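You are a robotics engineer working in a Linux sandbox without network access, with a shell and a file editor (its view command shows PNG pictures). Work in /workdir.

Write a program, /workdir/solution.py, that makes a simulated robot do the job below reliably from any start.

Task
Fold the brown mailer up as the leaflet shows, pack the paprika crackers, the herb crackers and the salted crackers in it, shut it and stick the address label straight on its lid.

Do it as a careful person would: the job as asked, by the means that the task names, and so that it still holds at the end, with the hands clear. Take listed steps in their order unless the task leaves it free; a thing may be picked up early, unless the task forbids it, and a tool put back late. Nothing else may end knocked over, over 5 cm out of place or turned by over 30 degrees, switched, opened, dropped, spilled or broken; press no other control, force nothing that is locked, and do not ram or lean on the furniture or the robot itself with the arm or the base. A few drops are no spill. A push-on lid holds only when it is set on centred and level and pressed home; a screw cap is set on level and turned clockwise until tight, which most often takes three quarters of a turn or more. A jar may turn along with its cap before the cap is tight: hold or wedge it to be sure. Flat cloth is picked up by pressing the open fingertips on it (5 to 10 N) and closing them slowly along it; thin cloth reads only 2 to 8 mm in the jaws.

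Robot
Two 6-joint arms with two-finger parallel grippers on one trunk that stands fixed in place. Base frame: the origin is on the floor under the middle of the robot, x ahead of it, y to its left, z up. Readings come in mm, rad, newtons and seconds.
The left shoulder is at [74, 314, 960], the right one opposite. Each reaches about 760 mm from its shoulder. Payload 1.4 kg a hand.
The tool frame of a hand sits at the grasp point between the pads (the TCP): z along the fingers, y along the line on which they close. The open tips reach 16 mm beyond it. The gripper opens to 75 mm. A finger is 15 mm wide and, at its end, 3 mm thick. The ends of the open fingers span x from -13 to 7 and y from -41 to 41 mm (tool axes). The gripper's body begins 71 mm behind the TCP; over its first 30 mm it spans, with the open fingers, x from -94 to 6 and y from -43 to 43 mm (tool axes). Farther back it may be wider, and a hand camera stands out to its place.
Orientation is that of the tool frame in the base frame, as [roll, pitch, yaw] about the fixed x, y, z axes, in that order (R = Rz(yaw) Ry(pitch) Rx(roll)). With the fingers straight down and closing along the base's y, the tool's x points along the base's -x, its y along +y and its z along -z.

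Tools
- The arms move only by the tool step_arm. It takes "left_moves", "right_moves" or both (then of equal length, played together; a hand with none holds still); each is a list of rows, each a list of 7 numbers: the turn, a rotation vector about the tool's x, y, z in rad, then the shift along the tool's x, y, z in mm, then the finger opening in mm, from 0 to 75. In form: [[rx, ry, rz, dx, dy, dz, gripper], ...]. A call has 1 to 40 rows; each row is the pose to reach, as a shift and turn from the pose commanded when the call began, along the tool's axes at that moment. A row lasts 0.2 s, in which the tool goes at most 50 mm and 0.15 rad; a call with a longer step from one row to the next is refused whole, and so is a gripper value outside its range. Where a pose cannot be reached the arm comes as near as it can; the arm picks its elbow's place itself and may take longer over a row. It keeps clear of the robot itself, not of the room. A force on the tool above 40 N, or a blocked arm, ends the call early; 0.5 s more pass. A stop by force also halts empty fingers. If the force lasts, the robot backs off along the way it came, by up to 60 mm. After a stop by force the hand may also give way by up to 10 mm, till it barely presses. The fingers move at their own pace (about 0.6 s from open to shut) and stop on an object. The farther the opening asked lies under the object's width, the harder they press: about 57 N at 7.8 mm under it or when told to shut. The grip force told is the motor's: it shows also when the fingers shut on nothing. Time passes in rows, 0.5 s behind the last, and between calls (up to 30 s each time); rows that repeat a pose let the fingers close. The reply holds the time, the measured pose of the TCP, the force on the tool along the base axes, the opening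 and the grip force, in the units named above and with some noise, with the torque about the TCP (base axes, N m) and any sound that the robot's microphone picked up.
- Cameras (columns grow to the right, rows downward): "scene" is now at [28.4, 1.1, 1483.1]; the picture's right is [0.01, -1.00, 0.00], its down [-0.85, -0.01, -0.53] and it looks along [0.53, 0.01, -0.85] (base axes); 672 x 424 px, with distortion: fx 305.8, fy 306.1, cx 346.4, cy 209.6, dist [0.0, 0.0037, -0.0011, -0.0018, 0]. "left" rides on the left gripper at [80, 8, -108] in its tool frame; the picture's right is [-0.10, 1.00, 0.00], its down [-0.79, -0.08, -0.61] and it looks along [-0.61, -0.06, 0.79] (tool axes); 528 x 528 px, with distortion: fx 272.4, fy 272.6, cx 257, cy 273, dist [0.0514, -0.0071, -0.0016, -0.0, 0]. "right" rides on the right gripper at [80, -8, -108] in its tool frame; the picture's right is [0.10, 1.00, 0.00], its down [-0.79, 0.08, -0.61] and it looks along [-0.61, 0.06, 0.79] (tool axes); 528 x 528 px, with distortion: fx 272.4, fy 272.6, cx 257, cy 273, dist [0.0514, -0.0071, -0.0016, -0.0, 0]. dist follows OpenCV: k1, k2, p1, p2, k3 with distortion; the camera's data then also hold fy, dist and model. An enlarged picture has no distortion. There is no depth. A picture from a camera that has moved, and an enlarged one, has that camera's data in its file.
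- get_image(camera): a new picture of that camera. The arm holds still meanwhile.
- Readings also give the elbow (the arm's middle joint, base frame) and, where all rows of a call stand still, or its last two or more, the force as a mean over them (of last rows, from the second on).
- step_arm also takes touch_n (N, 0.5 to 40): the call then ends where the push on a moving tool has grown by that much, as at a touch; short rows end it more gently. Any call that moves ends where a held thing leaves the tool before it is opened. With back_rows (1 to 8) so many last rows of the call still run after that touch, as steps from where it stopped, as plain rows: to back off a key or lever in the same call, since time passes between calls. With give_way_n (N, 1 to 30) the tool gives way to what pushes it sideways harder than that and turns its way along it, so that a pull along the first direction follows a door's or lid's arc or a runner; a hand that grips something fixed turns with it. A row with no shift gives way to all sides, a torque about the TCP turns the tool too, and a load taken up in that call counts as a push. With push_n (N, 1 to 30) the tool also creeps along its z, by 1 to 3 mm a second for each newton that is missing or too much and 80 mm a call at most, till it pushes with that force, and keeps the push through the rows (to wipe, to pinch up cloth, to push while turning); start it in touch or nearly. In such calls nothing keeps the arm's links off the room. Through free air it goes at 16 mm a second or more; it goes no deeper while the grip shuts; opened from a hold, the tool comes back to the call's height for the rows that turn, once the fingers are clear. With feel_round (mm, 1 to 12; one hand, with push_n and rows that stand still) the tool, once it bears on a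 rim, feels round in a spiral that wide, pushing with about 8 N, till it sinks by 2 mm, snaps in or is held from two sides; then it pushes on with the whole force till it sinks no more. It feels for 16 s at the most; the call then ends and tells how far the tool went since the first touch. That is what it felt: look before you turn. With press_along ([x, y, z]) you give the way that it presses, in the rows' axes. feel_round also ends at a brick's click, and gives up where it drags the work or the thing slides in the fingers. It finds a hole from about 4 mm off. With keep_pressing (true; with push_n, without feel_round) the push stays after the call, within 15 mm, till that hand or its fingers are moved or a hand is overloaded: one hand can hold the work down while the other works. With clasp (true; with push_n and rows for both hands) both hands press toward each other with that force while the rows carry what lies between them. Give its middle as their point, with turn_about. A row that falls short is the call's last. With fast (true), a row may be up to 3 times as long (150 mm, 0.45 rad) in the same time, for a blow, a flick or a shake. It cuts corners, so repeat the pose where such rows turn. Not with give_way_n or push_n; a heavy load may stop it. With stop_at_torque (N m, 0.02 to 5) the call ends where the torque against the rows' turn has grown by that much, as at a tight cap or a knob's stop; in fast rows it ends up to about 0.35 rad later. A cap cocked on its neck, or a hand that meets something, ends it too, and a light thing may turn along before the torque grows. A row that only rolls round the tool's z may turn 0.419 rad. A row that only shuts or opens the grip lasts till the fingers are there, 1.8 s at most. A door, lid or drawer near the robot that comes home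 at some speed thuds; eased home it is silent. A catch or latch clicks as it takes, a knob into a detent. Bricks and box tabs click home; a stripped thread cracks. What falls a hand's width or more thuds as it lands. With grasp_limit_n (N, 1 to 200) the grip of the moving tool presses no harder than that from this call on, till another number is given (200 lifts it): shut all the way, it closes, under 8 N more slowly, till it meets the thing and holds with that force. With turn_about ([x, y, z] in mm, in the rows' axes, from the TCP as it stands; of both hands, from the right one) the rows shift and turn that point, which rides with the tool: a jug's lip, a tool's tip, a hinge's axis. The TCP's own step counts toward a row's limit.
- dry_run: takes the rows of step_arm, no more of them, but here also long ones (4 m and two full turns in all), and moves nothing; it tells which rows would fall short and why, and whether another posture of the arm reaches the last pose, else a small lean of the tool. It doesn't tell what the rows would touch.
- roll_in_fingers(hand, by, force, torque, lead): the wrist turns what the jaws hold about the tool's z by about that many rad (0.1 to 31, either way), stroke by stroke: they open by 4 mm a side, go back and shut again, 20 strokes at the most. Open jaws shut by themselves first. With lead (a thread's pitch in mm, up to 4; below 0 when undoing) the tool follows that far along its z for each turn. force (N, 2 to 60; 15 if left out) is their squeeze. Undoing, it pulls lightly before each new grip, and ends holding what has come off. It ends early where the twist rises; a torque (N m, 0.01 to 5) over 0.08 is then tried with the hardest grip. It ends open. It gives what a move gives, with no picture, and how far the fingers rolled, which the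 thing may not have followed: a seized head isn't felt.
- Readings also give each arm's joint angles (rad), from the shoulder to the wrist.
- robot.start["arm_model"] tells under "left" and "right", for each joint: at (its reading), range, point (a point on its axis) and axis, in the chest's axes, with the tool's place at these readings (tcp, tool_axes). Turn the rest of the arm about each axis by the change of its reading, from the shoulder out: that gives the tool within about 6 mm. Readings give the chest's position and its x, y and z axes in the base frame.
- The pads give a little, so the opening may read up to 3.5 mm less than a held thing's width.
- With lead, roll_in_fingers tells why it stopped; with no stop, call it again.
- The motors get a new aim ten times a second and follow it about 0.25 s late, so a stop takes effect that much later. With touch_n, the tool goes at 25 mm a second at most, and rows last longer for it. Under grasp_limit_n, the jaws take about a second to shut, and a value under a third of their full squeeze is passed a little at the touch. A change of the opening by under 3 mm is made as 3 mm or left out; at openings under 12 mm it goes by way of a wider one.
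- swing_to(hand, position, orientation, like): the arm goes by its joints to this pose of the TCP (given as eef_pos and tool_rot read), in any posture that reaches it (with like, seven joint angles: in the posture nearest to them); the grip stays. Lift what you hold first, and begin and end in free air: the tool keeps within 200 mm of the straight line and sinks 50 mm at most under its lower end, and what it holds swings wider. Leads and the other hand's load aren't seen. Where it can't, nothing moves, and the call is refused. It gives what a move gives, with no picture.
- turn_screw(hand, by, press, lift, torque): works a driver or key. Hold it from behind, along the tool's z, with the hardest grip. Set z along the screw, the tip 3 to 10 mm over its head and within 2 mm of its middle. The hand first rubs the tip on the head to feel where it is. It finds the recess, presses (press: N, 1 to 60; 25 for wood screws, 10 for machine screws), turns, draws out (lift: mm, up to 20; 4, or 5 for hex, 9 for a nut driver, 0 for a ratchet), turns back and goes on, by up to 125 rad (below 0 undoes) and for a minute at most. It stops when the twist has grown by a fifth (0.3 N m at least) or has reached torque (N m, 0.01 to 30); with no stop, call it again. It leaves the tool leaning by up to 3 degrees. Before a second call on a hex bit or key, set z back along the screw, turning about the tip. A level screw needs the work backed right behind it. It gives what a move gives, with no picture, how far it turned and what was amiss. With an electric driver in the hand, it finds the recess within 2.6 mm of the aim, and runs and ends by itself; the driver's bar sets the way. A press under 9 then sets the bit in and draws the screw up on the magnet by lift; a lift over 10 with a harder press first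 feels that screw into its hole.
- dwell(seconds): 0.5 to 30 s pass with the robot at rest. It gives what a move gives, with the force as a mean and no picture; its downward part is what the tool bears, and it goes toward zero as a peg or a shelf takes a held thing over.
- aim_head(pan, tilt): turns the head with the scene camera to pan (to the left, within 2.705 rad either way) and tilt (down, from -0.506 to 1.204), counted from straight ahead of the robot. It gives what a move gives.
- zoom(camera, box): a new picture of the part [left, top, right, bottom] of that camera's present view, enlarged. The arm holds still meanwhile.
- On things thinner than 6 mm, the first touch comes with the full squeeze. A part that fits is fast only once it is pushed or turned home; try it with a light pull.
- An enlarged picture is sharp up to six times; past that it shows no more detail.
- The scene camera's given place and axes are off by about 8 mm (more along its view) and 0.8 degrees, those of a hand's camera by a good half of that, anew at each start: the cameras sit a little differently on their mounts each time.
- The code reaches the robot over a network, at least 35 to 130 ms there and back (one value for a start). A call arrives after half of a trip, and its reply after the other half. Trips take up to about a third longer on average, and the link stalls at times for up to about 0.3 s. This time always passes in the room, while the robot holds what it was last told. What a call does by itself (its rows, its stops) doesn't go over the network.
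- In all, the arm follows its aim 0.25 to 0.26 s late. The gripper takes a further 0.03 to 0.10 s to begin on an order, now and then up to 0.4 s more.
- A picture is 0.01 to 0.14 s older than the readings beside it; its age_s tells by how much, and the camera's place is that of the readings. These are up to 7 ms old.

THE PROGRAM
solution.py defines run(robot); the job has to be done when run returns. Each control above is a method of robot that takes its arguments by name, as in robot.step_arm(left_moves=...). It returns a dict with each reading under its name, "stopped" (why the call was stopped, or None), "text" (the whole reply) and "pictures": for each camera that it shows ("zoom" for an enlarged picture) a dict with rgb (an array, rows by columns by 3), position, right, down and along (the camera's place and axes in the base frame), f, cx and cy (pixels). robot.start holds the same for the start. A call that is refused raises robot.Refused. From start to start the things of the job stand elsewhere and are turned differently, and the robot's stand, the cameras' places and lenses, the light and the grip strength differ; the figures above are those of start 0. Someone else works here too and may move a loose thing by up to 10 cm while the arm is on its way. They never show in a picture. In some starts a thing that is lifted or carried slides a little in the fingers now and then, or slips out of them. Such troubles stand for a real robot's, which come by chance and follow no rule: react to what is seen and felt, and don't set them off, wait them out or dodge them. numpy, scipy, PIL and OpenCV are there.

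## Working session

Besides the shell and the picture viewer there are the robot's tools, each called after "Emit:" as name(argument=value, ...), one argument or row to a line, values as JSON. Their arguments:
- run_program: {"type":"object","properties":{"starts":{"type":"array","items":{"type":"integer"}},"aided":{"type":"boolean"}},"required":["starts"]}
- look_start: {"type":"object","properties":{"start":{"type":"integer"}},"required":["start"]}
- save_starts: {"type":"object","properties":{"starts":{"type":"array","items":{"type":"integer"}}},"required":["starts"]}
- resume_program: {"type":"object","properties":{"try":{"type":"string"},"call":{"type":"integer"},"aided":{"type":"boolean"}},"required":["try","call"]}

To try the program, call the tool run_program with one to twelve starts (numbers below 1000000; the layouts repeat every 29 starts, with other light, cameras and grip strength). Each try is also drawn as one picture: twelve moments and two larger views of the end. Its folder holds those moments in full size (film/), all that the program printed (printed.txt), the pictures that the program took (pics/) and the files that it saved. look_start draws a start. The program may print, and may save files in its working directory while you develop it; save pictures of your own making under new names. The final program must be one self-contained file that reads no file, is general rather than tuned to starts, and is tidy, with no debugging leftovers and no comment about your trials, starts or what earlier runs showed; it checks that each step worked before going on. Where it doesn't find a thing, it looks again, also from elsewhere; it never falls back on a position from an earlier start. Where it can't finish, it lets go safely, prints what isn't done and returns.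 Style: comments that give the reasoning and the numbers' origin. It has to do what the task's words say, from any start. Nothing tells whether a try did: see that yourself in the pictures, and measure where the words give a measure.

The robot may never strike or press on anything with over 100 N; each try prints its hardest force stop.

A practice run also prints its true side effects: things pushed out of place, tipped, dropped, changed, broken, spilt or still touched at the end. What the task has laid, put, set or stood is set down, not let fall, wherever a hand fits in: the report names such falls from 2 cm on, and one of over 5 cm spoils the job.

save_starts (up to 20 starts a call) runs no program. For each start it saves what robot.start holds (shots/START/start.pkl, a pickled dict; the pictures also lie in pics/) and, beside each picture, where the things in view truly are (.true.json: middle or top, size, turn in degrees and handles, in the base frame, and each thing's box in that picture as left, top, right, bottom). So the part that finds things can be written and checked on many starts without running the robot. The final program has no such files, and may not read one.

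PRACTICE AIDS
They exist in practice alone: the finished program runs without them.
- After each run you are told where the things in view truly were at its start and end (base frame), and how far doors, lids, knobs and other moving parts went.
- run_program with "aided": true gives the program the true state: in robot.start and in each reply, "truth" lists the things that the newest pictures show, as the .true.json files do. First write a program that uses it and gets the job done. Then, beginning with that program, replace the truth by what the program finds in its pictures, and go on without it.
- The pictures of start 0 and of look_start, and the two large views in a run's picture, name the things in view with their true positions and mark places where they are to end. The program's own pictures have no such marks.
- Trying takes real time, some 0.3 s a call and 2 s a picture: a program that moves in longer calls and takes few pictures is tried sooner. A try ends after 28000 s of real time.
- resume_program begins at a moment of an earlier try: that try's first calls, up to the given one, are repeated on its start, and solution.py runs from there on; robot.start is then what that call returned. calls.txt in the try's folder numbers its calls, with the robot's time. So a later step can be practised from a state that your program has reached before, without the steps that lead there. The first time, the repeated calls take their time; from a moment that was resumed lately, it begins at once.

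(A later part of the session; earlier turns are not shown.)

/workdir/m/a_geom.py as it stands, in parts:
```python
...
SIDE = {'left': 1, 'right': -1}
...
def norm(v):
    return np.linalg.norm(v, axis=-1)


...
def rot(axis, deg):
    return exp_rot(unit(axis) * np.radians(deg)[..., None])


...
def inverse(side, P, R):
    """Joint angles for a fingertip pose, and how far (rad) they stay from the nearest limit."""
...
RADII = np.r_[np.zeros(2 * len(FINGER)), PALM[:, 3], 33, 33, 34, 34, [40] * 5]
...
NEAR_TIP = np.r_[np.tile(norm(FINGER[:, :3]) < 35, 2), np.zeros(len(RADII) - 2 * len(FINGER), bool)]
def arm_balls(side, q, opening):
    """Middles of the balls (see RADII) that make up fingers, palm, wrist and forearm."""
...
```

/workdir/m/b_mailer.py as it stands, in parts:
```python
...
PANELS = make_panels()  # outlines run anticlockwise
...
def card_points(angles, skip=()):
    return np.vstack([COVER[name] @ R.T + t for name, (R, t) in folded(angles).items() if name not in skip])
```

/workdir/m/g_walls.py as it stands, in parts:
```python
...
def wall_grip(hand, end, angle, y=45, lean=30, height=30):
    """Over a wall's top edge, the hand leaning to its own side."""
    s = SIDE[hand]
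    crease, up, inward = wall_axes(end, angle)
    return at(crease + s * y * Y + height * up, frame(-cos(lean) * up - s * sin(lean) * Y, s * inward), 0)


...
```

```bash
cd /workdir; cat fake.py ld.py; ls runs/081_start5; cat runs/081_start5/log.txt | cut -c1-200 | sed -n 1,200p
```

```text
exec(open('ld.py').read())
import json,traceback
EDGE=dict(zip(range(15),[335,285,335,285,285,285,335,285,235,335,235,285,285,335,335]))
LAB=[(492,-350,-90),(424,-404,-94),(420,-218,-96),(426,-414,-91),(426,-313,-87),(442,-450,-90),(455,-264,-96),(401,-464,-95),(392,-450,-90),(443,-384,-73),(378,-371,-82),(411,-412,-89),(386,-326,-77),(481,-458,-88),(422,-237,-91)]
BL=[(451,-2,13),(408,-48,-3),(477,116,8),(434,-57,4),(426,41,-11),(450,-120,0),(477,101,15),(409,-101,22),(393,-52,4),(451,20,-8),(350,-6,4),(387,-7,13),(426,37,7),(455,-81,-6),(468,118,5)]
class R0:
    Refused=KeyError
    def __init__(s,k): s.start=pickle.load(open(f'shots/{k}/start.pkl','rb'))
_cheap=cheapest
class Fake(Job):
    def setup(s,k):
        T=json.load(open(glob.glob(f'shots/{k}/pics/*scene*.true.json')[0])); T=T if isinstance(T,list) else T.get('things',T)
        s.bx={t['name'].split()[0]:np.array([*t['centre'][:2],744,t['yaw']]) for t in T if 'crackers' in t['name']}
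        s.place=np.array(BL[k],float); s.edge_x=EDGE[k]; s.lab=np.array(LAB[k])+[0,0,90.]; s.eyes=True; s.t=0; s.out=[]; s.mm=0
        d=s.bx['salted']-s.bx['paprika']; s.things['tray']=Block(np.r_[s.bx['herb'][:2],751],rot(Z,np.degrees(np.arctan2(d[1],d[0]))),TRAY/2); s.locate_feeder(s.lab)
        s.things['leaflet']=Block(np.array([(s.card()@s.axes.T+s.origin)[:,0].max()+145,s.place[1],890]),np.eye(3),np.array([100,240,150]))
        for h,a in s.arms.items(): a.rest_at(park_joints(a.side),75)
    def look(s,*d): s.t+=.7
    def expect_grip(s,*a): s.heard+='click'
    def find_box(s,n): return s.bx[n]
    def find_box_below(s,n,b): return b
    def find_label(s): return s.lab
    def carry(s,*a): super().carry(*a); s.out.append('->(%d,%d,%d)'%tuple(s.place))
    def joints_for(s,h,w):
        try: q=super().joints_for(h,w)
        except Trouble: s.note('REACH',0); return s.arms[h].row.q
        e=np.degrees(norm(log_rot(s.arms[h].pose(q)[1]@(s.axes@w.R).T)))
        if e>3: s.note('limit',-e)
        return q
    def note(s,what,v):
        f=[x.name for x in traceback.extract_stack() if x.filename[-10:] in('g_walls.py','h_sides.py','/i_pack.py') and x.name not in('take','let_go','bring','bring_and','<lambda>','bear','work')]
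        k=what+'@'+(f[-1] if f else '?'); s.worst[k]=min(s.worst.get(k,99),v)
    def send(s,rows,opt):
        s.heard+='click'; n=len(next(iter(rows.values()))); s.t+=.2*n+.6; B={}
        for h,a in s.arms.items():
            r=rows.get(h,[a.row]*n); B[h]=a.balls(np.array([x.q for x in r]),[x.opening for x in r]); a.row=r[-1]
            if h in rows:
                for k,bl in dict(s.things,trunk=TRUNK).items():
                    g=(block_gap(B[h],bl)-RADII).min()
                    if g<(15 if k=='trunk' else 4) and not (k=='tray' and len(s.clicked)==sum(s.clicked.values())) : s.note(k,g)
                g=(np.where(NEAR_TIP,99,block_gap(B[h],Block(np.array([s.edge_x+400,0,700]),np.eye(3),np.array([400,900,40]))))-RADII).min()
                if g<3: s.note('table',g)
        g=arms_gap(B['left'],B['right']).min()
        if g<3: s.note('arms',g)
_pull=pull_closer
def pull_closer(job,box): _pull(job,box); box[0]-=np.clip(box[0]-535,40,130)-14; job.out.append('PULL')
def cheapest(job,r,p):
    x=_cheap(job,r,p); job.cost=x[1]; return x
_bp=best_place
def best_place(job,work,places=None):
    x=_bp(job,work,places)
    if x[1]>60:
        r=Rehearsal(job); work(r); pl=x[0]; A=rot(Z,pl[2]); O=np.r_[pl[:2],740]; o=[]; BB={}
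        for h in SIDE:
            idx=[i for i,m in enumerate(r.moments) if h in m]; W=[r.moments[i][h] for i in idx]
            if not W: continue
            q,room=job.arms[h].solve(O+np.array([w.P for w in W])@A.T,A@np.array([w.R for w in W])); i=room.argmin(); m=np.minimum(q[i]-LOWEST,HIGHEST-q[i])
            if room[i]<.2: o.append('%s:j%s=%.2f@%d/%d'%(h[0],m.argmin() if m.min()<=room[i]+1e-6 else 'E',room[i],idx[i],len(r.moments)))
            B=job.arms[h].balls(q,[w.opening for w in W]); BB[h]=dict(zip(idx,B))
            for k,bl in dict(job.things,trunk=TRUNK).items():
                g=(block_gap(B,bl)-RADII).min(1)
                if g.min()<14: o.append('%s:%s=%d@%d'%(h[0],k,g.min(),idx[g.argmin()]))
        if len(BB)==2:
            g={i:arms_gap(BB['left'][i],BB['right'][i]) for i in BB['left'] if i in BB['right']}
            if g and min(g.values())<5: o.append('arms=%d@%d'%(min(g.values()),min(g,key=g.get)))
        for ang in (job.angles,r.angles):
          for k,bl in job.things.items():
            g=block_gap(card_points(ang)@A.T+O,bl).min()
            if g<10: o.append('card:%s=%d'%(k,g))
        job.out.append('[%d %s]'%(x[1],' '.join(dict.fromkeys(o))))
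    return x
for k in (range(15) if len(sys.argv)<2 else map(int,sys.argv[1:])):
    j=Fake(R0(k)); j.setup(k); print('== layout',k,BL[k],'edge',EDGE[k],'label',LAB[k]); c0=time.process_time()
    for it in range(22):
        if not j.next_step(): break
        name,work=j.next_step()[0]; j.worst={}; j.out=[]; t=j.t; c=time.process_time(); work(j)
        if j.out or j.worst: print('  %-12s %3ds+%2d'%(' '.join(w[:5] for w in name.split() if w!='the')[:16],j.t-t,time.process_time()-c),*j.out,*['%s=%d'%x for x in j.worst.items()])
    print('  total %d s + cpu %d'%(j.t,time.process_time()-c0))
import pickle,glob,time,sys,os
for f in sorted(glob.glob('/workdir/m/[a-w]_*.py')): exec(compile(open(f).read(),f,'exec'))
np.set_printoptions(precision=1,suppress=True,linewidth=190)
STARTS=[0,1,2,3,4,5,6,7,8,10,13,14]
def cal(s): return pickle.load(open(f'/workdir/runs/079_start{s}/cal.pkl','rb'))
def pic(o): return list(o['reply']['pictures'].values())[0]
def mont(ims,cols,name='a'):
    h=max(i.shape[0] for i in ims); w=max(i.shape[1] for i in ims); ims=[np.pad(i if i.ndim==3 else np.dstack([i]*3),((0,h-i.shape[0]),(0,w-i.shape[1]),(0,0))) for i in ims]
    ims+=[0*ims[0]]*(-len(ims)%cols); cv2.imwrite(f'/workdir/pics/{name}.png',np.vstack([np.hstack(ims[i:i+cols]) for i in range(0,len(ims),cols)])[...,::-1].astype(np.uint8))
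calls.txt
check.pkl
data.pkl
film
film.png
log.txt
pics
printed.txt
solution.py
===== survey the table call 0 t 0 wall 0 [0. 0. 0.]
gauge [ 450. -120.    0.] [ 448.4 -117.1    0.5] table 740.7234088907674 284.0 {'leaflet': array([ 869.5, -117.1,  890.7]), 'tray': array([415.7, 238.3, 751.7]), 'feeder': array([ 474.1, -446.4,  778.
===== raise the back wall call 4 t 2 wall 7 [ 448.4 -117.1    0.5]
5 LOOK _run_code/raise_back place err [0. 0. 0.] 
6 6s push_out/move x11 L(70,188,50) e(-1,-2,-1) F(-2,1,0) w0.0   
7 9s push_out/move x8 R(70,-188,50) e(1,1,-2) F(-3,0,0) w0.0   
8 LOOK push_out/expect_unmoved place err [0. 0. 0.] 
9 10s raise_back/push_out x2 L(70,188,12) e(-2,-2,0) F(1,0,0) w0.0 R(70,-188,12) e(-1,1,-1) F(1,0,1) w0.0   
10 11s raise_back/push_out x4 L(70,188,1) e(-4,-1,-1) F(-2,0,3) w0.0 R(70,-188,1) e(-4,2,-1) F(-1,1,5) w0.0   
11 12s raise_back/push_out x3 L(60,188,1) e(2,-2,0) F(1,0,2) w0.0 R(60,-188,1) e(4,1,0) F(4,-1,2) w0.0   
12 15s raise_back/push_out x11 L(60,188,1) e(5,3,0) F(3,1,3) w0.0 R(60,-188,1) e(3,2,0) F(4,1,2) w0.0 off(6,12,-1) tilt 0  
13 16s raise_back/push_out x1 L(68,188,15) e(1,2,0) F(-2,0,-1) w0.0 R(68,-188,15) e(-2,3,-1) F(0,0,0) w0.0 off(1,12,-1) tilt 0  
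14 17s raise_back/push_out x2 L(75,188,60) e(1,0,1) F(0,0,0) w0.0 R(75,-188,60) e(-1,3,1) F(0,0,-1) w0.0   
15 LOOK _run_code/raise_back place err [ 0.5 11.9 -0.5] 
16 19s grip_blank/move x8 L(156,149,120) e(2,0,-1) F(-3,1,1) w60.1 off(0,0,0) tilt 0  
17 22s grip_blank/move x12 R(-98,-30,43) e(-1,-1,0) F(0,0,0) w0.0   
18 23s raise_back/grip_blank x3 R(-98,-30,11) e(-3,-1,-1) F(0,0,0) w0.0   
19 25s raise_back/grip_blank x7 R(-96,-30,-16) e(-1,0,-1) F(0,0,2) w0.0 off(-5,0,0) tilt 23  
20 28s raise_back/grip_blank x6 L(152,98,89) e(1,-2,2) F(-2,0,1) w2.1 F=-3 lw=27 off(-8,-2,-1) tilt 23  
21 30s raise_back/grip_blank x5 R(-98,-30,63) e(2,2,2) F(0,-1,0) w0.0 off(-8,-2,-1) tilt 20  
carry left [ 329.5 -129.2   -0.5] -> [ 410.  -139.2   10. ]
22 32s carry/carry x7 L(159,98,81) e(0,3,-6) F(2,0,-1) w2.1 rfe=4 F=0 lw=22 L=2 off(-16,11,-3) tilt 10  
23 33s raise_back/crease_back x1 L(159,98,81) e(0,3,-6) F(0,-1,0) w2.1   
24 35s crease_back/move x6 R(0,-25,83) e(2,0,0) F(-1,1,-1) w0.0   
25 36s raise_back/crease_back x3 R(0,-25,41) e(-2,-2,-4) F(1,0,1) w0.0   
26 38s raise_back/crease_back x7 R(0,-25,3) e(-7,-3,0) F(-3,-1,20) w0.0 L(149,98,69) e(3,0,-8) F(2,0,-1) w2.1 rfe=1 B=20 lw=31 L=10 off(-12,9,-4) tilt 0  
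27 LOOK raise_back/crease_back place err [-13.4   6.6  -3.5] 
28 40s raise_back/crease_back x4 L(148,70,86) e(10,13,-12) F(2,3,-1) w24.4 B=24 lw=28 off(7,-3,-4) tilt 0  
29 44s raise_back/crease_back x18 L(142,70,92) e(2,0,-1) F(-2,1,0) w24.1 B=47 lw=16 L=2  
30 45s raise_back/crease_back x4 R(0,-25,23) e(-5,-2,-1) F(0,0,-1) w0.0 B=43 off(2,-4,-3) tilt 1  
31 48s overfold_back/move x5 R(-12,-178,28) e(0,-1,-1) F(-1,1,0) w64.0   
32 48s raise_back/overfold_back x1 R(-12,-178,11) e(0,0,-2) F(0,0,0) w64.0   
33 51s raise_back/overfold_back x10 R(-12,-178,3) e(-2,-2,0) F(1,0,18) w64.0   
34 56s raise_back/overfold_back x19 L(-54,70,77) e(7,6,-3) F(3,0,2) w24.3 lw=13 L=6 off(-12,-2,1) tilt 0  
35 59s raise_back/overfold_back x15 L(102,105,118) e(-1,-1,0) F(-1,0,1) w35.5 lw=8 L=0 off(5,-1,-4) tilt 0  
36 61s raise_back/overfold_back x6 R(-12,-178,53) e(-1,-2,1) F(0,-1,-1) w64.0 L(93,155,139) e(0,0,-1) F(1,0,-2) w35.5 rw=10 lw=11  
37 LOOK _run_code/raise_back place err [ 4.  0. -4.] B 61>43 rw 0>10
===== raise the back wall call 37 t 61 wall 173 [ 400.6 -132.6    2.5]
38 64s park/move x11 L(31,519,336) e(-1,0,2) F(1,0,0) w35.5 B=63 off(0,0,0) tilt 0  
39 68s park/move x16 R(-18,-255,343) e(-2,0,1) F(-1,1,-1) w64.0   
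40 LOOK _run_code/raise_back place err [0. 0. 0.] B 43>63
41 71s raise_back/move x11 L(94,151,148) e(-2,0,-2) F(-1,1,0) w43.6   
42 72s _run_code/raise_back x5 L(112,70,112) e(-1,0,-1) F(-1,0,1) w43.6   
43 76s overfold_back/move x16 R(-12,-178,28) e(-2,0,-1) F(-2,0,1) w64.0   
44 77s raise_back/overfold_back x1 R(-12,-178,11) e(-1,0,0) F(1,0,1) w64.0   
45 79s raise_back/overfold_back x9 R(-12,-178,3) e(-1,-1,0) F(0,-1,20) w64.0   
46 83s raise_back/overfold_back x17 L(-54,70,77) e(6,3,2) F(3,0,2) w23.7 ro=-2 L=6 off(-4,1,1) tilt 1  
47 87s raise_back/overfold_back x15 L(102,105,118) e(-2,0,1) F(-2,1,1) w35.5 lw=8 L=0 off(8,2,-2) tilt 0  
48 89s raise_back/overfold_back x6 R(-12,-178,53) e(0,2,1) F(0,0,0) w64.0 L(93,155,139) e(-1,1,-1) F(0,-1,-1) w35.5 ro=0  
49 LOOK _run_code/raise_back place err [ 8.   2.1 -2. ] 
===== raise the front wall call 49 t 89 wall 252 [ 408.6 -130.5    0.5]
50 90s take/move x1 L(93,154,128) e(0,1,1) F(-2,0,1) w35.5 off(0,0,0) tilt 0  
51 92s raise_front/take x8 L(104,99,105) e(-1,0,0) F(0,0,1) w2.1 lw=20  
carry left [ 408.6 -130.5    0.5] -> [ 410.  -130.5    5. ]
52 94s carry/carry x3 L(104,99,105) e(-2,-1,1) F(2,-1,-1) w2.1   
53 96s raise_front/lift_front x7 L(158,98,54) e(3,-1,3) F(-3,1,1) w2.1 B=59 lw=28 L=2 off(6,0,0) tilt 40  
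54 99s take/move x9 R(-87,-97,125) e(0,0,-3) F(0,0,0) w56.0 off(9,-2,0) tilt 37  
55 102s lift_front/take x8 R(-61,-60,86) e(4,0,1) F(0,0,3) w2.3 F=20 B=56 L=0 off(6,-1,0) tilt 33  
56 105s lift_front/let_go x7 L(162,158,90) e(0,2,-2) F(3,0,-1) w24.1 lw=12  
57 107s lift_front/move x11 L(44,516,336) e(1,1,2) F(1,-1,1) w24.1   
58 109s raise_front/lift_front x6 R(-62,-60,31) e(9,-1,4) F(-2,0,2) w2.3 F=73 off(10,-1,1) tilt 3  
carry right [ 410.  -130.5    5. ] -> [ 410.  -140.5  -15. ]
59 112s carry/carry x9 R(-62,-60,31) e(13,5,9) F(2,0,1) w2.3 F=70 off(14,4,1) tilt 5  
60 115s raise_front/overfold_front x10 R(-36,-60,23) e(4,0,1) F(-1,2,4) w2.3 F=131 B=41 rw=1 off(6,-1,0) tilt 0  
61 118s raise_front/overfold_front x10 R(-59,-60,31) e(1,-1,1) F(1,0,0) w2.3 F=83 B=49 rw=4 off(1,-5,-1) tilt 1  
===== fold the left ears in call 61 t 118 wall 364 [ 410.  -140.5  -15. ]
carry right [ 410.  -140.5  -15. ] -> [ 430.  -140.5    5. ]
62 121s carry/carry x9 R(-59,-60,31) e(-1,-1,0) F(-1,0,1) w2.3 off(-1,-2,0) tilt 0  
63 122s fold_ears/bear x6 R(-59,-60,31) e(-2,-2,-2) F(0,0,12) w2.3   
64 LOOK _run_code/fold_ears place err [-2.3 -2.8  0.5] B 63>50 rw 10>4
65 126s push_ear/move x11 L(88,173,55) e(2,0,0) F(-2,1,1) w0.0   
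66 132s fold_ears/push_ear x23 L(52,62,28) e(-2,3,-4) F(-2,2,1) w0.0 B=60 lbe=131 off(2,-9,-3) tilt 0  
67 134s fold_ears/push_ear x7 L(40,146,68) e(0,1,-1) F(1,-1,-2) w0.0 lbe=66  
68 LOOK _run_code/fold_ears place err [ 3.1 -9.  -3. ] B 50>60 lbe 76>66
69 138s push_ear/move x8 L(-84,173,57) e(0,0,-1) F(0,-1,-1) w0.0 off(0,0,0) tilt 0  
70 145s fold_ears/push_ear x28 L(-37,62,21) e(7,1,3) F(2,0,0) w0.0 lfe=142  
71 146s fold_ears/push_ear x7 L(-22,146,52) e(0,1,-3) F(0,-1,0) w0.0 lfe=71  
72 150s fold_ears/move x12 L(2,540,336) e(4,4,-3) F(1,1,1) w0.0   
73 LOOK _run_code/fold_ears place err [0. 0. 0.] 
===== fold the right ears in call 73 t 150 wall 503 [ 430.7 -152.3    2.5]
carry right [ 430.7 -152.3    2.5] -> [ 430.  -142.3    0. ]
74 152s carry/carry x4 R(-57,-51,31) e(1,-1,1) F(1,0,0) w2.3 off(1,7,2) tilt 1  
75 154s take_over/let_go x6 R(-59,-82,71) e(1,-1,-1) F(0,0,-1) w30.4 F=66  
76 157s take_over/move x16 R(-37,-246,343) e(-1,0,2) F(0,0,-2) w30.4   
77 LOOK take_over/take_front place err [1.6 6.  3.5] F 85>66
78 161s take/move x13 L(-78,70,74) e(-1,-3,-1) F(0,2,0) w44.5 off(0,0,0) tilt 0  
79 164s take_front/take x7 L(-72,45,31) e(8,-7,8) F(0,0,1) w2.6 F=79 off(1,-6,0) tilt 1  
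80 164s take_over/take_front x2 L(-59,45,31) e(2,-3,5) F(-1,2,0) w2.6 F=84 off(2,-4,0) tilt 0  
carry left [ 431.6 -136.3    3.5] -> [480.  -86.3 -45. ]
81 169s carry/carry x18 L(-59,45,31) e(5,-1,5) F(-2,-1,0) w2.6 off(7,-1,-1) tilt 0  
82 171s fold_ears/bear x6 L(-59,45,31) e(4,0,2) F(1,1,13) w2.6   
83 LOOK _run_code/fold_ears place err [ 4.2 -5.5 -0.5] 
84 176s push_ear/move x10 R(88,-173,55) e(-1,1,-1) F(0,0,1) w0.0 off(0,0,0) tilt 0  
85 181s fold_ears/push_ear x26 R(48,-62,27) e(-3,-3,-4) F(-2,-2,1) w0.0 rbe=148  
86 183s fold_ears/push_ear x7 R(34,-146,65) e(1,1,2) F(0,1,0) w0.0 rbe=74  
87 LOOK _run_code/fold_ears place err [0. 0. 0.] 
88 188s push_ear/move x8 R(-84,-173,56) e(-1,0,-1) F(0,-2,-1) w0.0   
89 193s fold_ears/push_ear x23 R(-38,-62,22) e(1,-3,-2) F(0,-1,1) w0.0 rfe=148  
90 195s fold_ears/push_ear x7 R(-22,-146,54) e(0,0,1) F(1,0,-1) w0.0 rfe=75  
91 198s fold_ears/move x10 R(148,-272,343) e(-1,-1,1) F(0,0,-1) w0.0   
92 LOOK _run_code/fold_ears place err [0. 0. 0.] 
===== raise the left side call 92 t 198 wall 690 [484.2 -91.8 -45.5]
carry left [484.2 -91.8 -45.5] -> [480.  -91.8 -40. ]
93 200s carry/carry x4 L(-66,45,31) e(9,-2,6) F(2,1,0) w2.6 off(5,1,0) tilt 0  
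94 202s take_over/let_go x6 L(-70,70,74) e(1,0,0) F(-1,0,0) w29.6 F=67  
95 206s take_over/move x19 L(-363,321,336) e(1,5,-3) F(2,1,2) w29.6   
96 LOOK take_over/take_front place err [ 4.2 -2.   0.5] F 83>67
97 209s take/move x9 R(-78,-70,74) e(-1,-3,0) F(-1,-1,1) w44.1 off(0,0,0) tilt 0  
98 211s take_front/take x7 R(-72,-45,31) e(3,2,1) F(1,0,0) w2.5 F=80 off(-7,3,0) tilt 0  
99 212s take_over/take_front x2 R(-59,-45,31) e(0,1,1) F(0,-1,1) w2.5 F=83 off(-1,4,1) tilt 0  
carry right [484.2 -93.8 -39.5] -> [ 450.  -143.8  -20. ]
100 216s carry/carry x9 R(-59,-45,31) e(4,2,2) F(2,1,-1) w2.5 off(3,4,0) tilt 1  
101 LOOK raise_flap/lift_flap place err [4.6 2.7 0.5] 
102 219s lift_flap/move x10 L(0,250,80) e(0,-1,-2) F(2,1,0) w0.0 off(-1,0,0) tilt 1  
103 220s raise_flap/lift_flap x2 R(-63,-56,42) e(2,-1,1) F(1,0,0) w2.5 ro=8 off(-2,-4,0) tilt 10  
104 222s raise_flap/lift_flap x9 L(0,198,9) e(0,-2,-4) F(3,1,0) w0.0   
105 224s raise_flap/lift_flap x4 L(0,185,56) e(-1,3,-9) F(2,1,0) w0.0 R(-63,-49,31) e(2,-1,0) F(0,-2,8) w2.5 ro=0 lo=22 lt=9 li=8 off(-1,-4,-1) tilt 0  
106 226s raise_flap/lift_flap x9 L(0,89,103) e(1,4,-5) F(1,2,-1) w0.0 lfe=89 lo=87 lbe=88  
107 228s raise_flap/lift_flap x8 L(0,220,85) e(2,5,-1) F(-4,-1,0) w0.0 lfe=78 lo=39 lt=1 li=1  
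108 231s raise_flap/move x10 L(-220,483,336) e(1,5,-6) F(1,0,0) w0.0   
109 LOOK _run_code/raise_flap place err [-1. -4. -1.] lfe 71>78 lbe 65>88
===== raise the right side call 109 t 231 wall 808 [ 453.7 -145.1  -20.5]
110 234s take_over/let_go x7 R(-66,-71,74) e(-3,-1,-1) F(0,0,-1) w30.6 F=67 lfe=71 off(0,0,0) tilt 0  
111 237s take_over/move x11 R(29,-249,343) e(-2,-1,3) F(0,-1,-1) w30.6   
112 LOOK take_over/take_front place err [0. 0. 0.] F 84>67 lfe 78>71
113 241s take/move x16 L(-78,70,74) e(3,-3,5) F(1,-1,0) w44.5 lbe=66  
114 243s take_front/take x7 L(-72,45,31) e(9,-4,6) F(0,-1,-1) w2.6 F=79 lo=36  
115 244s take_over/take_front x2 L(-59,45,31) e(4,-2,5) F(-3,2,1) w2.6 F=83 lfe=74 lo=31 off(6,-3,-1) tilt 0  
carry left [ 453.7 -145.1  -20.5] -> [ 400.  -175.1  -20. ]
116 247s carry/carry x6 L(-59,45,31) e(9,-2,6) F(0,0,0) w2.6 off(13,0,0) tilt 0  
117 LOOK raise_flap/lift_flap place err [12.  -4.4  0.5] lo 39>30 lbe 88>65
118 250s lift_flap/move x10 R(0,-250,80) e(0,1,0) F(0,0,0) w0.0 off(0,0,0) tilt 0  
119 251s raise_flap/lift_flap x2 L(-71,53,43) e(7,0,4) F(3,-2,0) w2.6 off(-4,2,-1) tilt 10  
120 254s raise_flap/lift_flap x9 R(0,-198,9) e(-1,0,-1) F(0,-1,-1) w0.0   
121 255s raise_flap/lift_flap x4 R(0,-185,56) e(-2,-1,0) F(1,-1,0) w0.0 L(-71,46,31) e(3,-2,3) F(0,0,7) w2.6 ro=29 rt=7 ri=7 lo=27 off(-5,-1,-1) tilt 0  
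122 258s raise_flap/lift_flap x9 R(0,-89,103) e(0,-1,0) F(1,-1,1) w0.0 rfe=90 ro=90 rbe=90  
123 260s raise_flap/lift_flap x8 R(0,-220,85) e(-2,0,-1) F(-1,1,1) w0.0 ro=42 rt=1 ri=1  
124 262s raise_flap/move x9 R(52,-203,343) e(-2,-1,3) F(-1,-1,-1) w0.0 rfe=78  
125 LOOK _run_code/raise_flap place err [-5.  1. -1.] rbe 74>90
===== roll the first side wall over call 125 t 262 wall 934 [ 407.  -178.5  -20.5]
carry left [ 407.  -178.5  -20.5] -> [380.  -88.5 -10. ]
126 267s carry/carry x6 L(-67,45,31) e(7,-5,6) F(1,-2,0) w2.6 off(1,-5,-1) tilt 0  
127 269s roll_side/let_go x6 L(-71,70,74) e(2,1,1) F(2,-1,-2) w29.6 rfe=75 F=67 lfe=71  
128 272s roll_side/move x15 L(-54,474,336) e(4,5,-5) F(0,0,-1) w29.6 rbe=74  
129 LOOK _run_code/roll_side place err [ 0.2 -5.2 -0.5] F 83>67 rbe 90>74
130 277s take/move x19 L(117,151,134) e(4,1,-3) F(-2,0,0) w69.5 off(0,0,0) tilt 0  
131 280s pull_lid_upright/take x9 L(108,72,93) e(2,-2,3) F(2,1,0) w2.3 lo=30 lw=0 L=13 off(16,-1,0) tilt 2  
132 283s roll_first_side/pull_lid_upright x13 L(55,72,106) e(1,3,-10) F(2,2,6) w2.3 B=83 lo=20 L=5 off(-6,2,1) tilt 0  
133 LOOK roll_first_side/pull_lid_upright place err [-6.   2.9  1. ] lo 29>20 lw 11>0 L 0>5
134 286s stand_flap_up/move x9 R(-22,-225,78) e(0,0,-1) F(0,1,1) w0.0 off(0,0,0) tilt 0  
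135 287s roll_first_side/stand_flap_up x3 R(-5,-190,47) e(-1,0,0) F(0,-1,1) w0.0 ro=37  
136 290s roll_first_side/stand_flap_up x9 R(-33,-121,87) e(1,-2,2) F(0,0,1) w55.9 rfe=89 ro=88 rt=4 rbe=89  
137 293s roll_side/roll_first_side x16 R(-69,-63,60) e(0,-2,-1) F(-1,-1,3) w72.9 rfe=100 F=64 rt=60 ri=15  
138 296s roll_side/roll_first_side x10 R(-35,-65,48) e(-14,-3,-4) F(-6,-1,6) w46.1 rfe=96 rt=40 ri=70 rbe=95 lw=-1 off(12,0,3) tilt 0  
139 299s roll_side/roll_first_side x12 R(-5,-81,50) e(-11,0,-5) F(-2,1,3) w59.4 rfe=87 rt=37 ri=77 rbe=89  
140 301s roll_first_side/fold_inner_down x9 R(-5,-90,19) e(-8,6,15) F(-11,-4,30) w37.2 rt=22 ri=110  
141 305s roll_first_side/seat x10 R(-5,-94,17) e(-6,10,19) F(-11,-4,25) w35.4   
142 306s roll_first_side/seat x9 R(-11,-80,39) e(0,0,0) F(-1,-1,2) w35.1 off(14,2,1) tilt 1  STOP stopped in row 4 (right hand): the force on the tool passed its limit at 44 N (the reading
TROUBLE roll the first side wall over the arm was stopped: stopped in row 4 (right hand): the force on the tool passed its limit at 44 N (the readings are from after the stop); the commanded pose is n
```

```bash
cd /workdir; cat > t9.py <<'E'
exec(open('ld.py').read())
# clearance of the arm from the leaning lid during the front wall's overfold
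for hand,pl in (('right',(410,-140,-15)),('right',(400,-100,-30)),('right',(380,-60,-30)),('left',(410,120,15)),('left',(380,60,30))):
  s=SIDE[hand]; A=rot(Z,pl[2]); O=np.array([*pl[:2],740.])
  card=card_points({'back':62,hand+' wing':8},[k for k in PANELS if k not in('lid','tuck','left wing','right wing','back')])@A.T+O
  print(hand,pl)
  for y,lean in((60,38),(72,38),(72,45),(72,52)):
    o=[]
    for tilt in(86,100,115,125,134):
        w=wall_grip(hand,-1,tilt,y,lean); q,room=inverse(s,O+A@w.P,A@w.R); B=arm_balls(s,q,0.)
        g=norm(B[:,None]-card).min(1)-RADII; i=g.argmin()
        o.append('%d: gap %3d(%d) room %.2f low %d'%(tilt,g[i],i-len(RADII),room,(B[:,2]-RADII-740)[~NEAR_TIP].min()))
    print('  ',y,lean,' | '.join(o))
E
python3 t9.py; grep -h "overfold_front" runs/081_start*/log.txt | cut -c1-170; grep -h -B1 "overfold_front x" runs/081_start*/log.txt | grep -v overfold | cut -c1-100;  grep -h "fold the.*ears" runs/081_start*/log.txt
```

```text
right (410, -140, -15)
   60 38 86: gap 113(-22) room 0.50 low 60 | 100: gap  74(-8) room 0.77 low 59 | 115: gap  13(-8) room 0.78 low 54 | 125: gap -28(-8) room 0.56 low 46 | 134: gap -25(-9) room 0.33 low 38
   72 38 86: gap 114(-22) room 0.49 low 60 | 100: gap  71(-8) room 0.77 low 59 | 115: gap  11(-8) room 0.78 low 54 | 125: gap -26(-8) room 0.54 low 46 | 134: gap -23(-9) room 0.31 low 38
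   72 45 86: gap 112(-22) room 0.45 low 51 | 100: gap  66(-8) room 0.72 low 50 | 115: gap  10(-8) room 0.68 low 45 | 125: gap -12(-8) room 0.59 low 39 | 134: gap  -5(-9) room 0.36 low 33
   72 52 86: gap 112(-22) room 0.42 low 33 | 100: gap  65(-8) room 0.62 low 32 | 115: gap  21(-8) room 0.57 low 28 | 125: gap   9(-8) room 0.55 low 24 | 134: gap  12(-38) room 0.42 low 20
right (400, -100, -30)
   60 38 86: gap 113(-22) room 0.39 low 60 | 100: gap  85(-22) room 0.55 low 59 | 115: gap  41(-8) room 0.76 low 54 | 125: gap  -2(-8) room 0.67 low 46 | 134: gap -27(-9) room 0.57 low 38
   72 38 86: gap 114(-22) room 0.35 low 60 | 100: gap  86(-22) room 0.52 low 59 | 115: gap  41(-8) room 0.73 low 54 | 125: gap  -1(-8) room 0.67 low 46 | 134: gap -29(-9) room 0.58 low 38
   72 45 86: gap 112(-22) room 0.25 low 51 | 100: gap  87(-26) room 0.41 low 50 | 115: gap  42(-8) room 0.62 low 45 | 125: gap   1(-8) room 0.59 low 39 | 134: gap -23(-9) room 0.50 low 33
   72 52 86: gap 112(-22) room 0.16 low 33 | 100: gap  87(-26) room 0.32 low 32 | 115: gap  44(-8) room 0.52 low 28 | 125: gap   6(-8) room 0.51 low 24 | 134: gap -13(-8) room 0.43 low 20
right (380, -60, -30)
   60 38 86: gap 113(-22) room 0.40 low 60 | 100: gap  85(-22) room 0.52 low 59 | 115: gap  52(-8) room 0.69 low 54 | 125: gap   8(-8) room 0.69 low 46 | 134: gap -30(-8) room 0.57 low 38
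   72 38 86: gap 114(-22) room 0.36 low 60 | 100: gap  86(-22) room 0.48 low 59 | 115: gap  52(-8) room 0.65 low 54 | 125: gap   9(-8) room 0.68 low 46 | 134: gap -23(-8) room 0.57 low 38
   72 45 86: gap 112(-22) room 0.25 low 51 | 100: gap  87(-26) room 0.37 low 50 | 115: gap  56(-8) room 0.53 low 45 | 125: gap  15(-8) room 0.62 low 39 | 134: gap -16(-9) room 0.51 low 33
   72 52 86: gap 112(-22) room 0.15 low 33 | 100: gap  87(-26) room 0.26 low 32 | 115: gap  56(-30) room 0.42 low 28 | 125: gap  21(-8) room 0.53 low 24 | 134: gap  -9(-8) room 0.46 low 20
left (410, 120, 15)
   60 38 86: gap 113(-19) room 0.51 low 60 | 100: gap  79(-8) room 0.77 low 59 | 115: gap  16(-8) room 0.77 low 54 | 125: gap -24(-8) room 0.62 low 46 | 134: gap -26(-9) room 0.38 low 38
   72 38 86: gap 114(-19) room 0.49 low 60 | 100: gap  76(-8) room 0.76 low 59 | 115: gap  14(-8) room 0.77 low 54 | 125: gap -24(-8) room 0.59 low 46 | 134: gap -24(-9) room 0.36 low 38
   72 45 86: gap 112(-19) room 0.44 low 51 | 100: gap  70(-8) room 0.70 low 50 | 115: gap  12(-8) room 0.67 low 45 | 125: gap -16(-8) room 0.63 low 39 | 134: gap  -8(-9) room 0.43 low 33
   72 52 86: gap 112(-19) room 0.40 low 33 | 100: gap  68(-8) room 0.63 low 32 | 115: gap  20(-8) room 0.56 low 28 | 125: gap   5(-8) room 0.53 low 24 | 134: gap  11(-9) room 0.50 low 20
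left (380, 60, 30)
   60 38 86: gap 113(-19) room 0.40 low 60 | 100: gap  85(-19) room 0.52 low 59 | 115: gap  52(-8) room 0.69 low 54 | 125: gap   8(-8) room 0.69 low 46 | 134: gap -30(-8) room 0.57 low 38
   72 38 86: gap 114(-19) room 0.36 low 60 | 100: gap  86(-19) room 0.48 low 59 | 115: gap  52(-8) room 0.65 low 54 | 125: gap   9(-8) room 0.68 low 46 | 134: gap -23(-8) room 0.57 low 38
   72 45 86: gap 112(-19) room 0.25 low 51 | 100: gap  87(-23) room 0.37 low 50 | 115: gap  56(-8) room 0.53 low 45 | 125: gap  15(-8) room 0.62 low 39 | 134: gap -16(-9) room 0.51 low 33
   72 52 86: gap 112(-19) room 0.15 low 33 | 100: gap  87(-23) room 0.26 low 32 | 115: gap  56(-27) room 0.42 low 28 | 125: gap  21(-8) room 0.53 low 24 | 134: gap  -9(-8) room 0.46 low 20
60 115s raise_front/overfold_front x10 R(-36,-60,23) e(3,0,4) F(-1,0,4) w2.4 F=132 rfe=0 B=42 off(0,-1,0) tilt 0  
61 118s raise_front/overfold_front x10 R(-59,-60,31) e(-1,2,5) F(1,-1,3) w2.4 F=85 B=48  
59 114s raise_front/overfold_front x10 R(-36,-60,23) e(2,0,-1) F(-2,1,2) w2.2 F=132 rfe=0 B=41 rw=3 off(6,1,0) tilt 1  
60 116s raise_front/overfold_front x10 R(-59,-60,31) e(2,0,2) F(2,0,0) w2.2 F=81 B=49 off(3,-1,0) tilt 3  
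60 117s raise_front/overfold_front x10 L(-36,60,23) e(3,0,-2) F(-1,0,2) w2.2 F=131 B=41 lw=3 off(6,-4,0) tilt 1  
61 120s raise_front/overfold_front x10 L(-59,60,31) e(2,0,1) F(1,0,0) w2.2 F=82 B=49 lw=6 off(3,-1,1) tilt 2  
60 115s raise_front/overfold_front x10 R(-36,-60,23) e(4,0,1) F(-1,2,4) w2.3 F=131 B=41 rw=1 off(6,-1,0) tilt 0  
61 118s raise_front/overfold_front x10 R(-59,-60,31) e(1,-1,1) F(1,0,0) w2.3 F=83 B=49 rw=4 off(1,-5,-1) tilt 1  
59 112s carry/carry x12 R(-62,-60,31) e(13,8,10) F(1,2,1) w2.4 off(17,7,1) tilt 3  
--
58 111s carry/carry x6 R(-62,-60,31) e(14,5,9) F(2,0,1) w2.2 off(16,4,0) tilt 6  
--
59 114s carry/carry x9 L(-62,60,31) e(13,-5,8) F(3,0,1) w2.2 F=70 off(15,-6,0) tilt 6  
--
59 112s carry/carry x9 R(-62,-60,31) e(13,5,9) F(2,0,1) w2.3 F=70 off(14,4,1) tilt 5  
===== fold the left ears in call 61 t 118 wall 371 [420.  -12.8 -10. ]
===== fold the right ears in call 73 t 150 wall 519 [424.  -18.8   1.1]
===== fold the right ears in call 145 t 309 wall 1112 [389.  -38.9   6.1]
===== fold the left ears in call 60 t 116 wall 357 [370.  -11.9   0. ]
===== fold the right ears in call 72 t 149 wall 491 [427.  -47.7  -1.7]
===== fold the right ears in call 61 t 120 wall 369 [410.  99.  10.]
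===== fold the right ears in call 73 t 152 wall 506 [408.6 109.2   3.3]
===== fold the left ears in call 82 t 171 wall 578 [410.6 100.2  -2.7]
===== fold the left ears in call 61 t 118 wall 364 [ 410.  -140.5  -15. ]
===== fold the right ears in call 73 t 150 wall 503 [ 430.7 -152.3    2.5]
```

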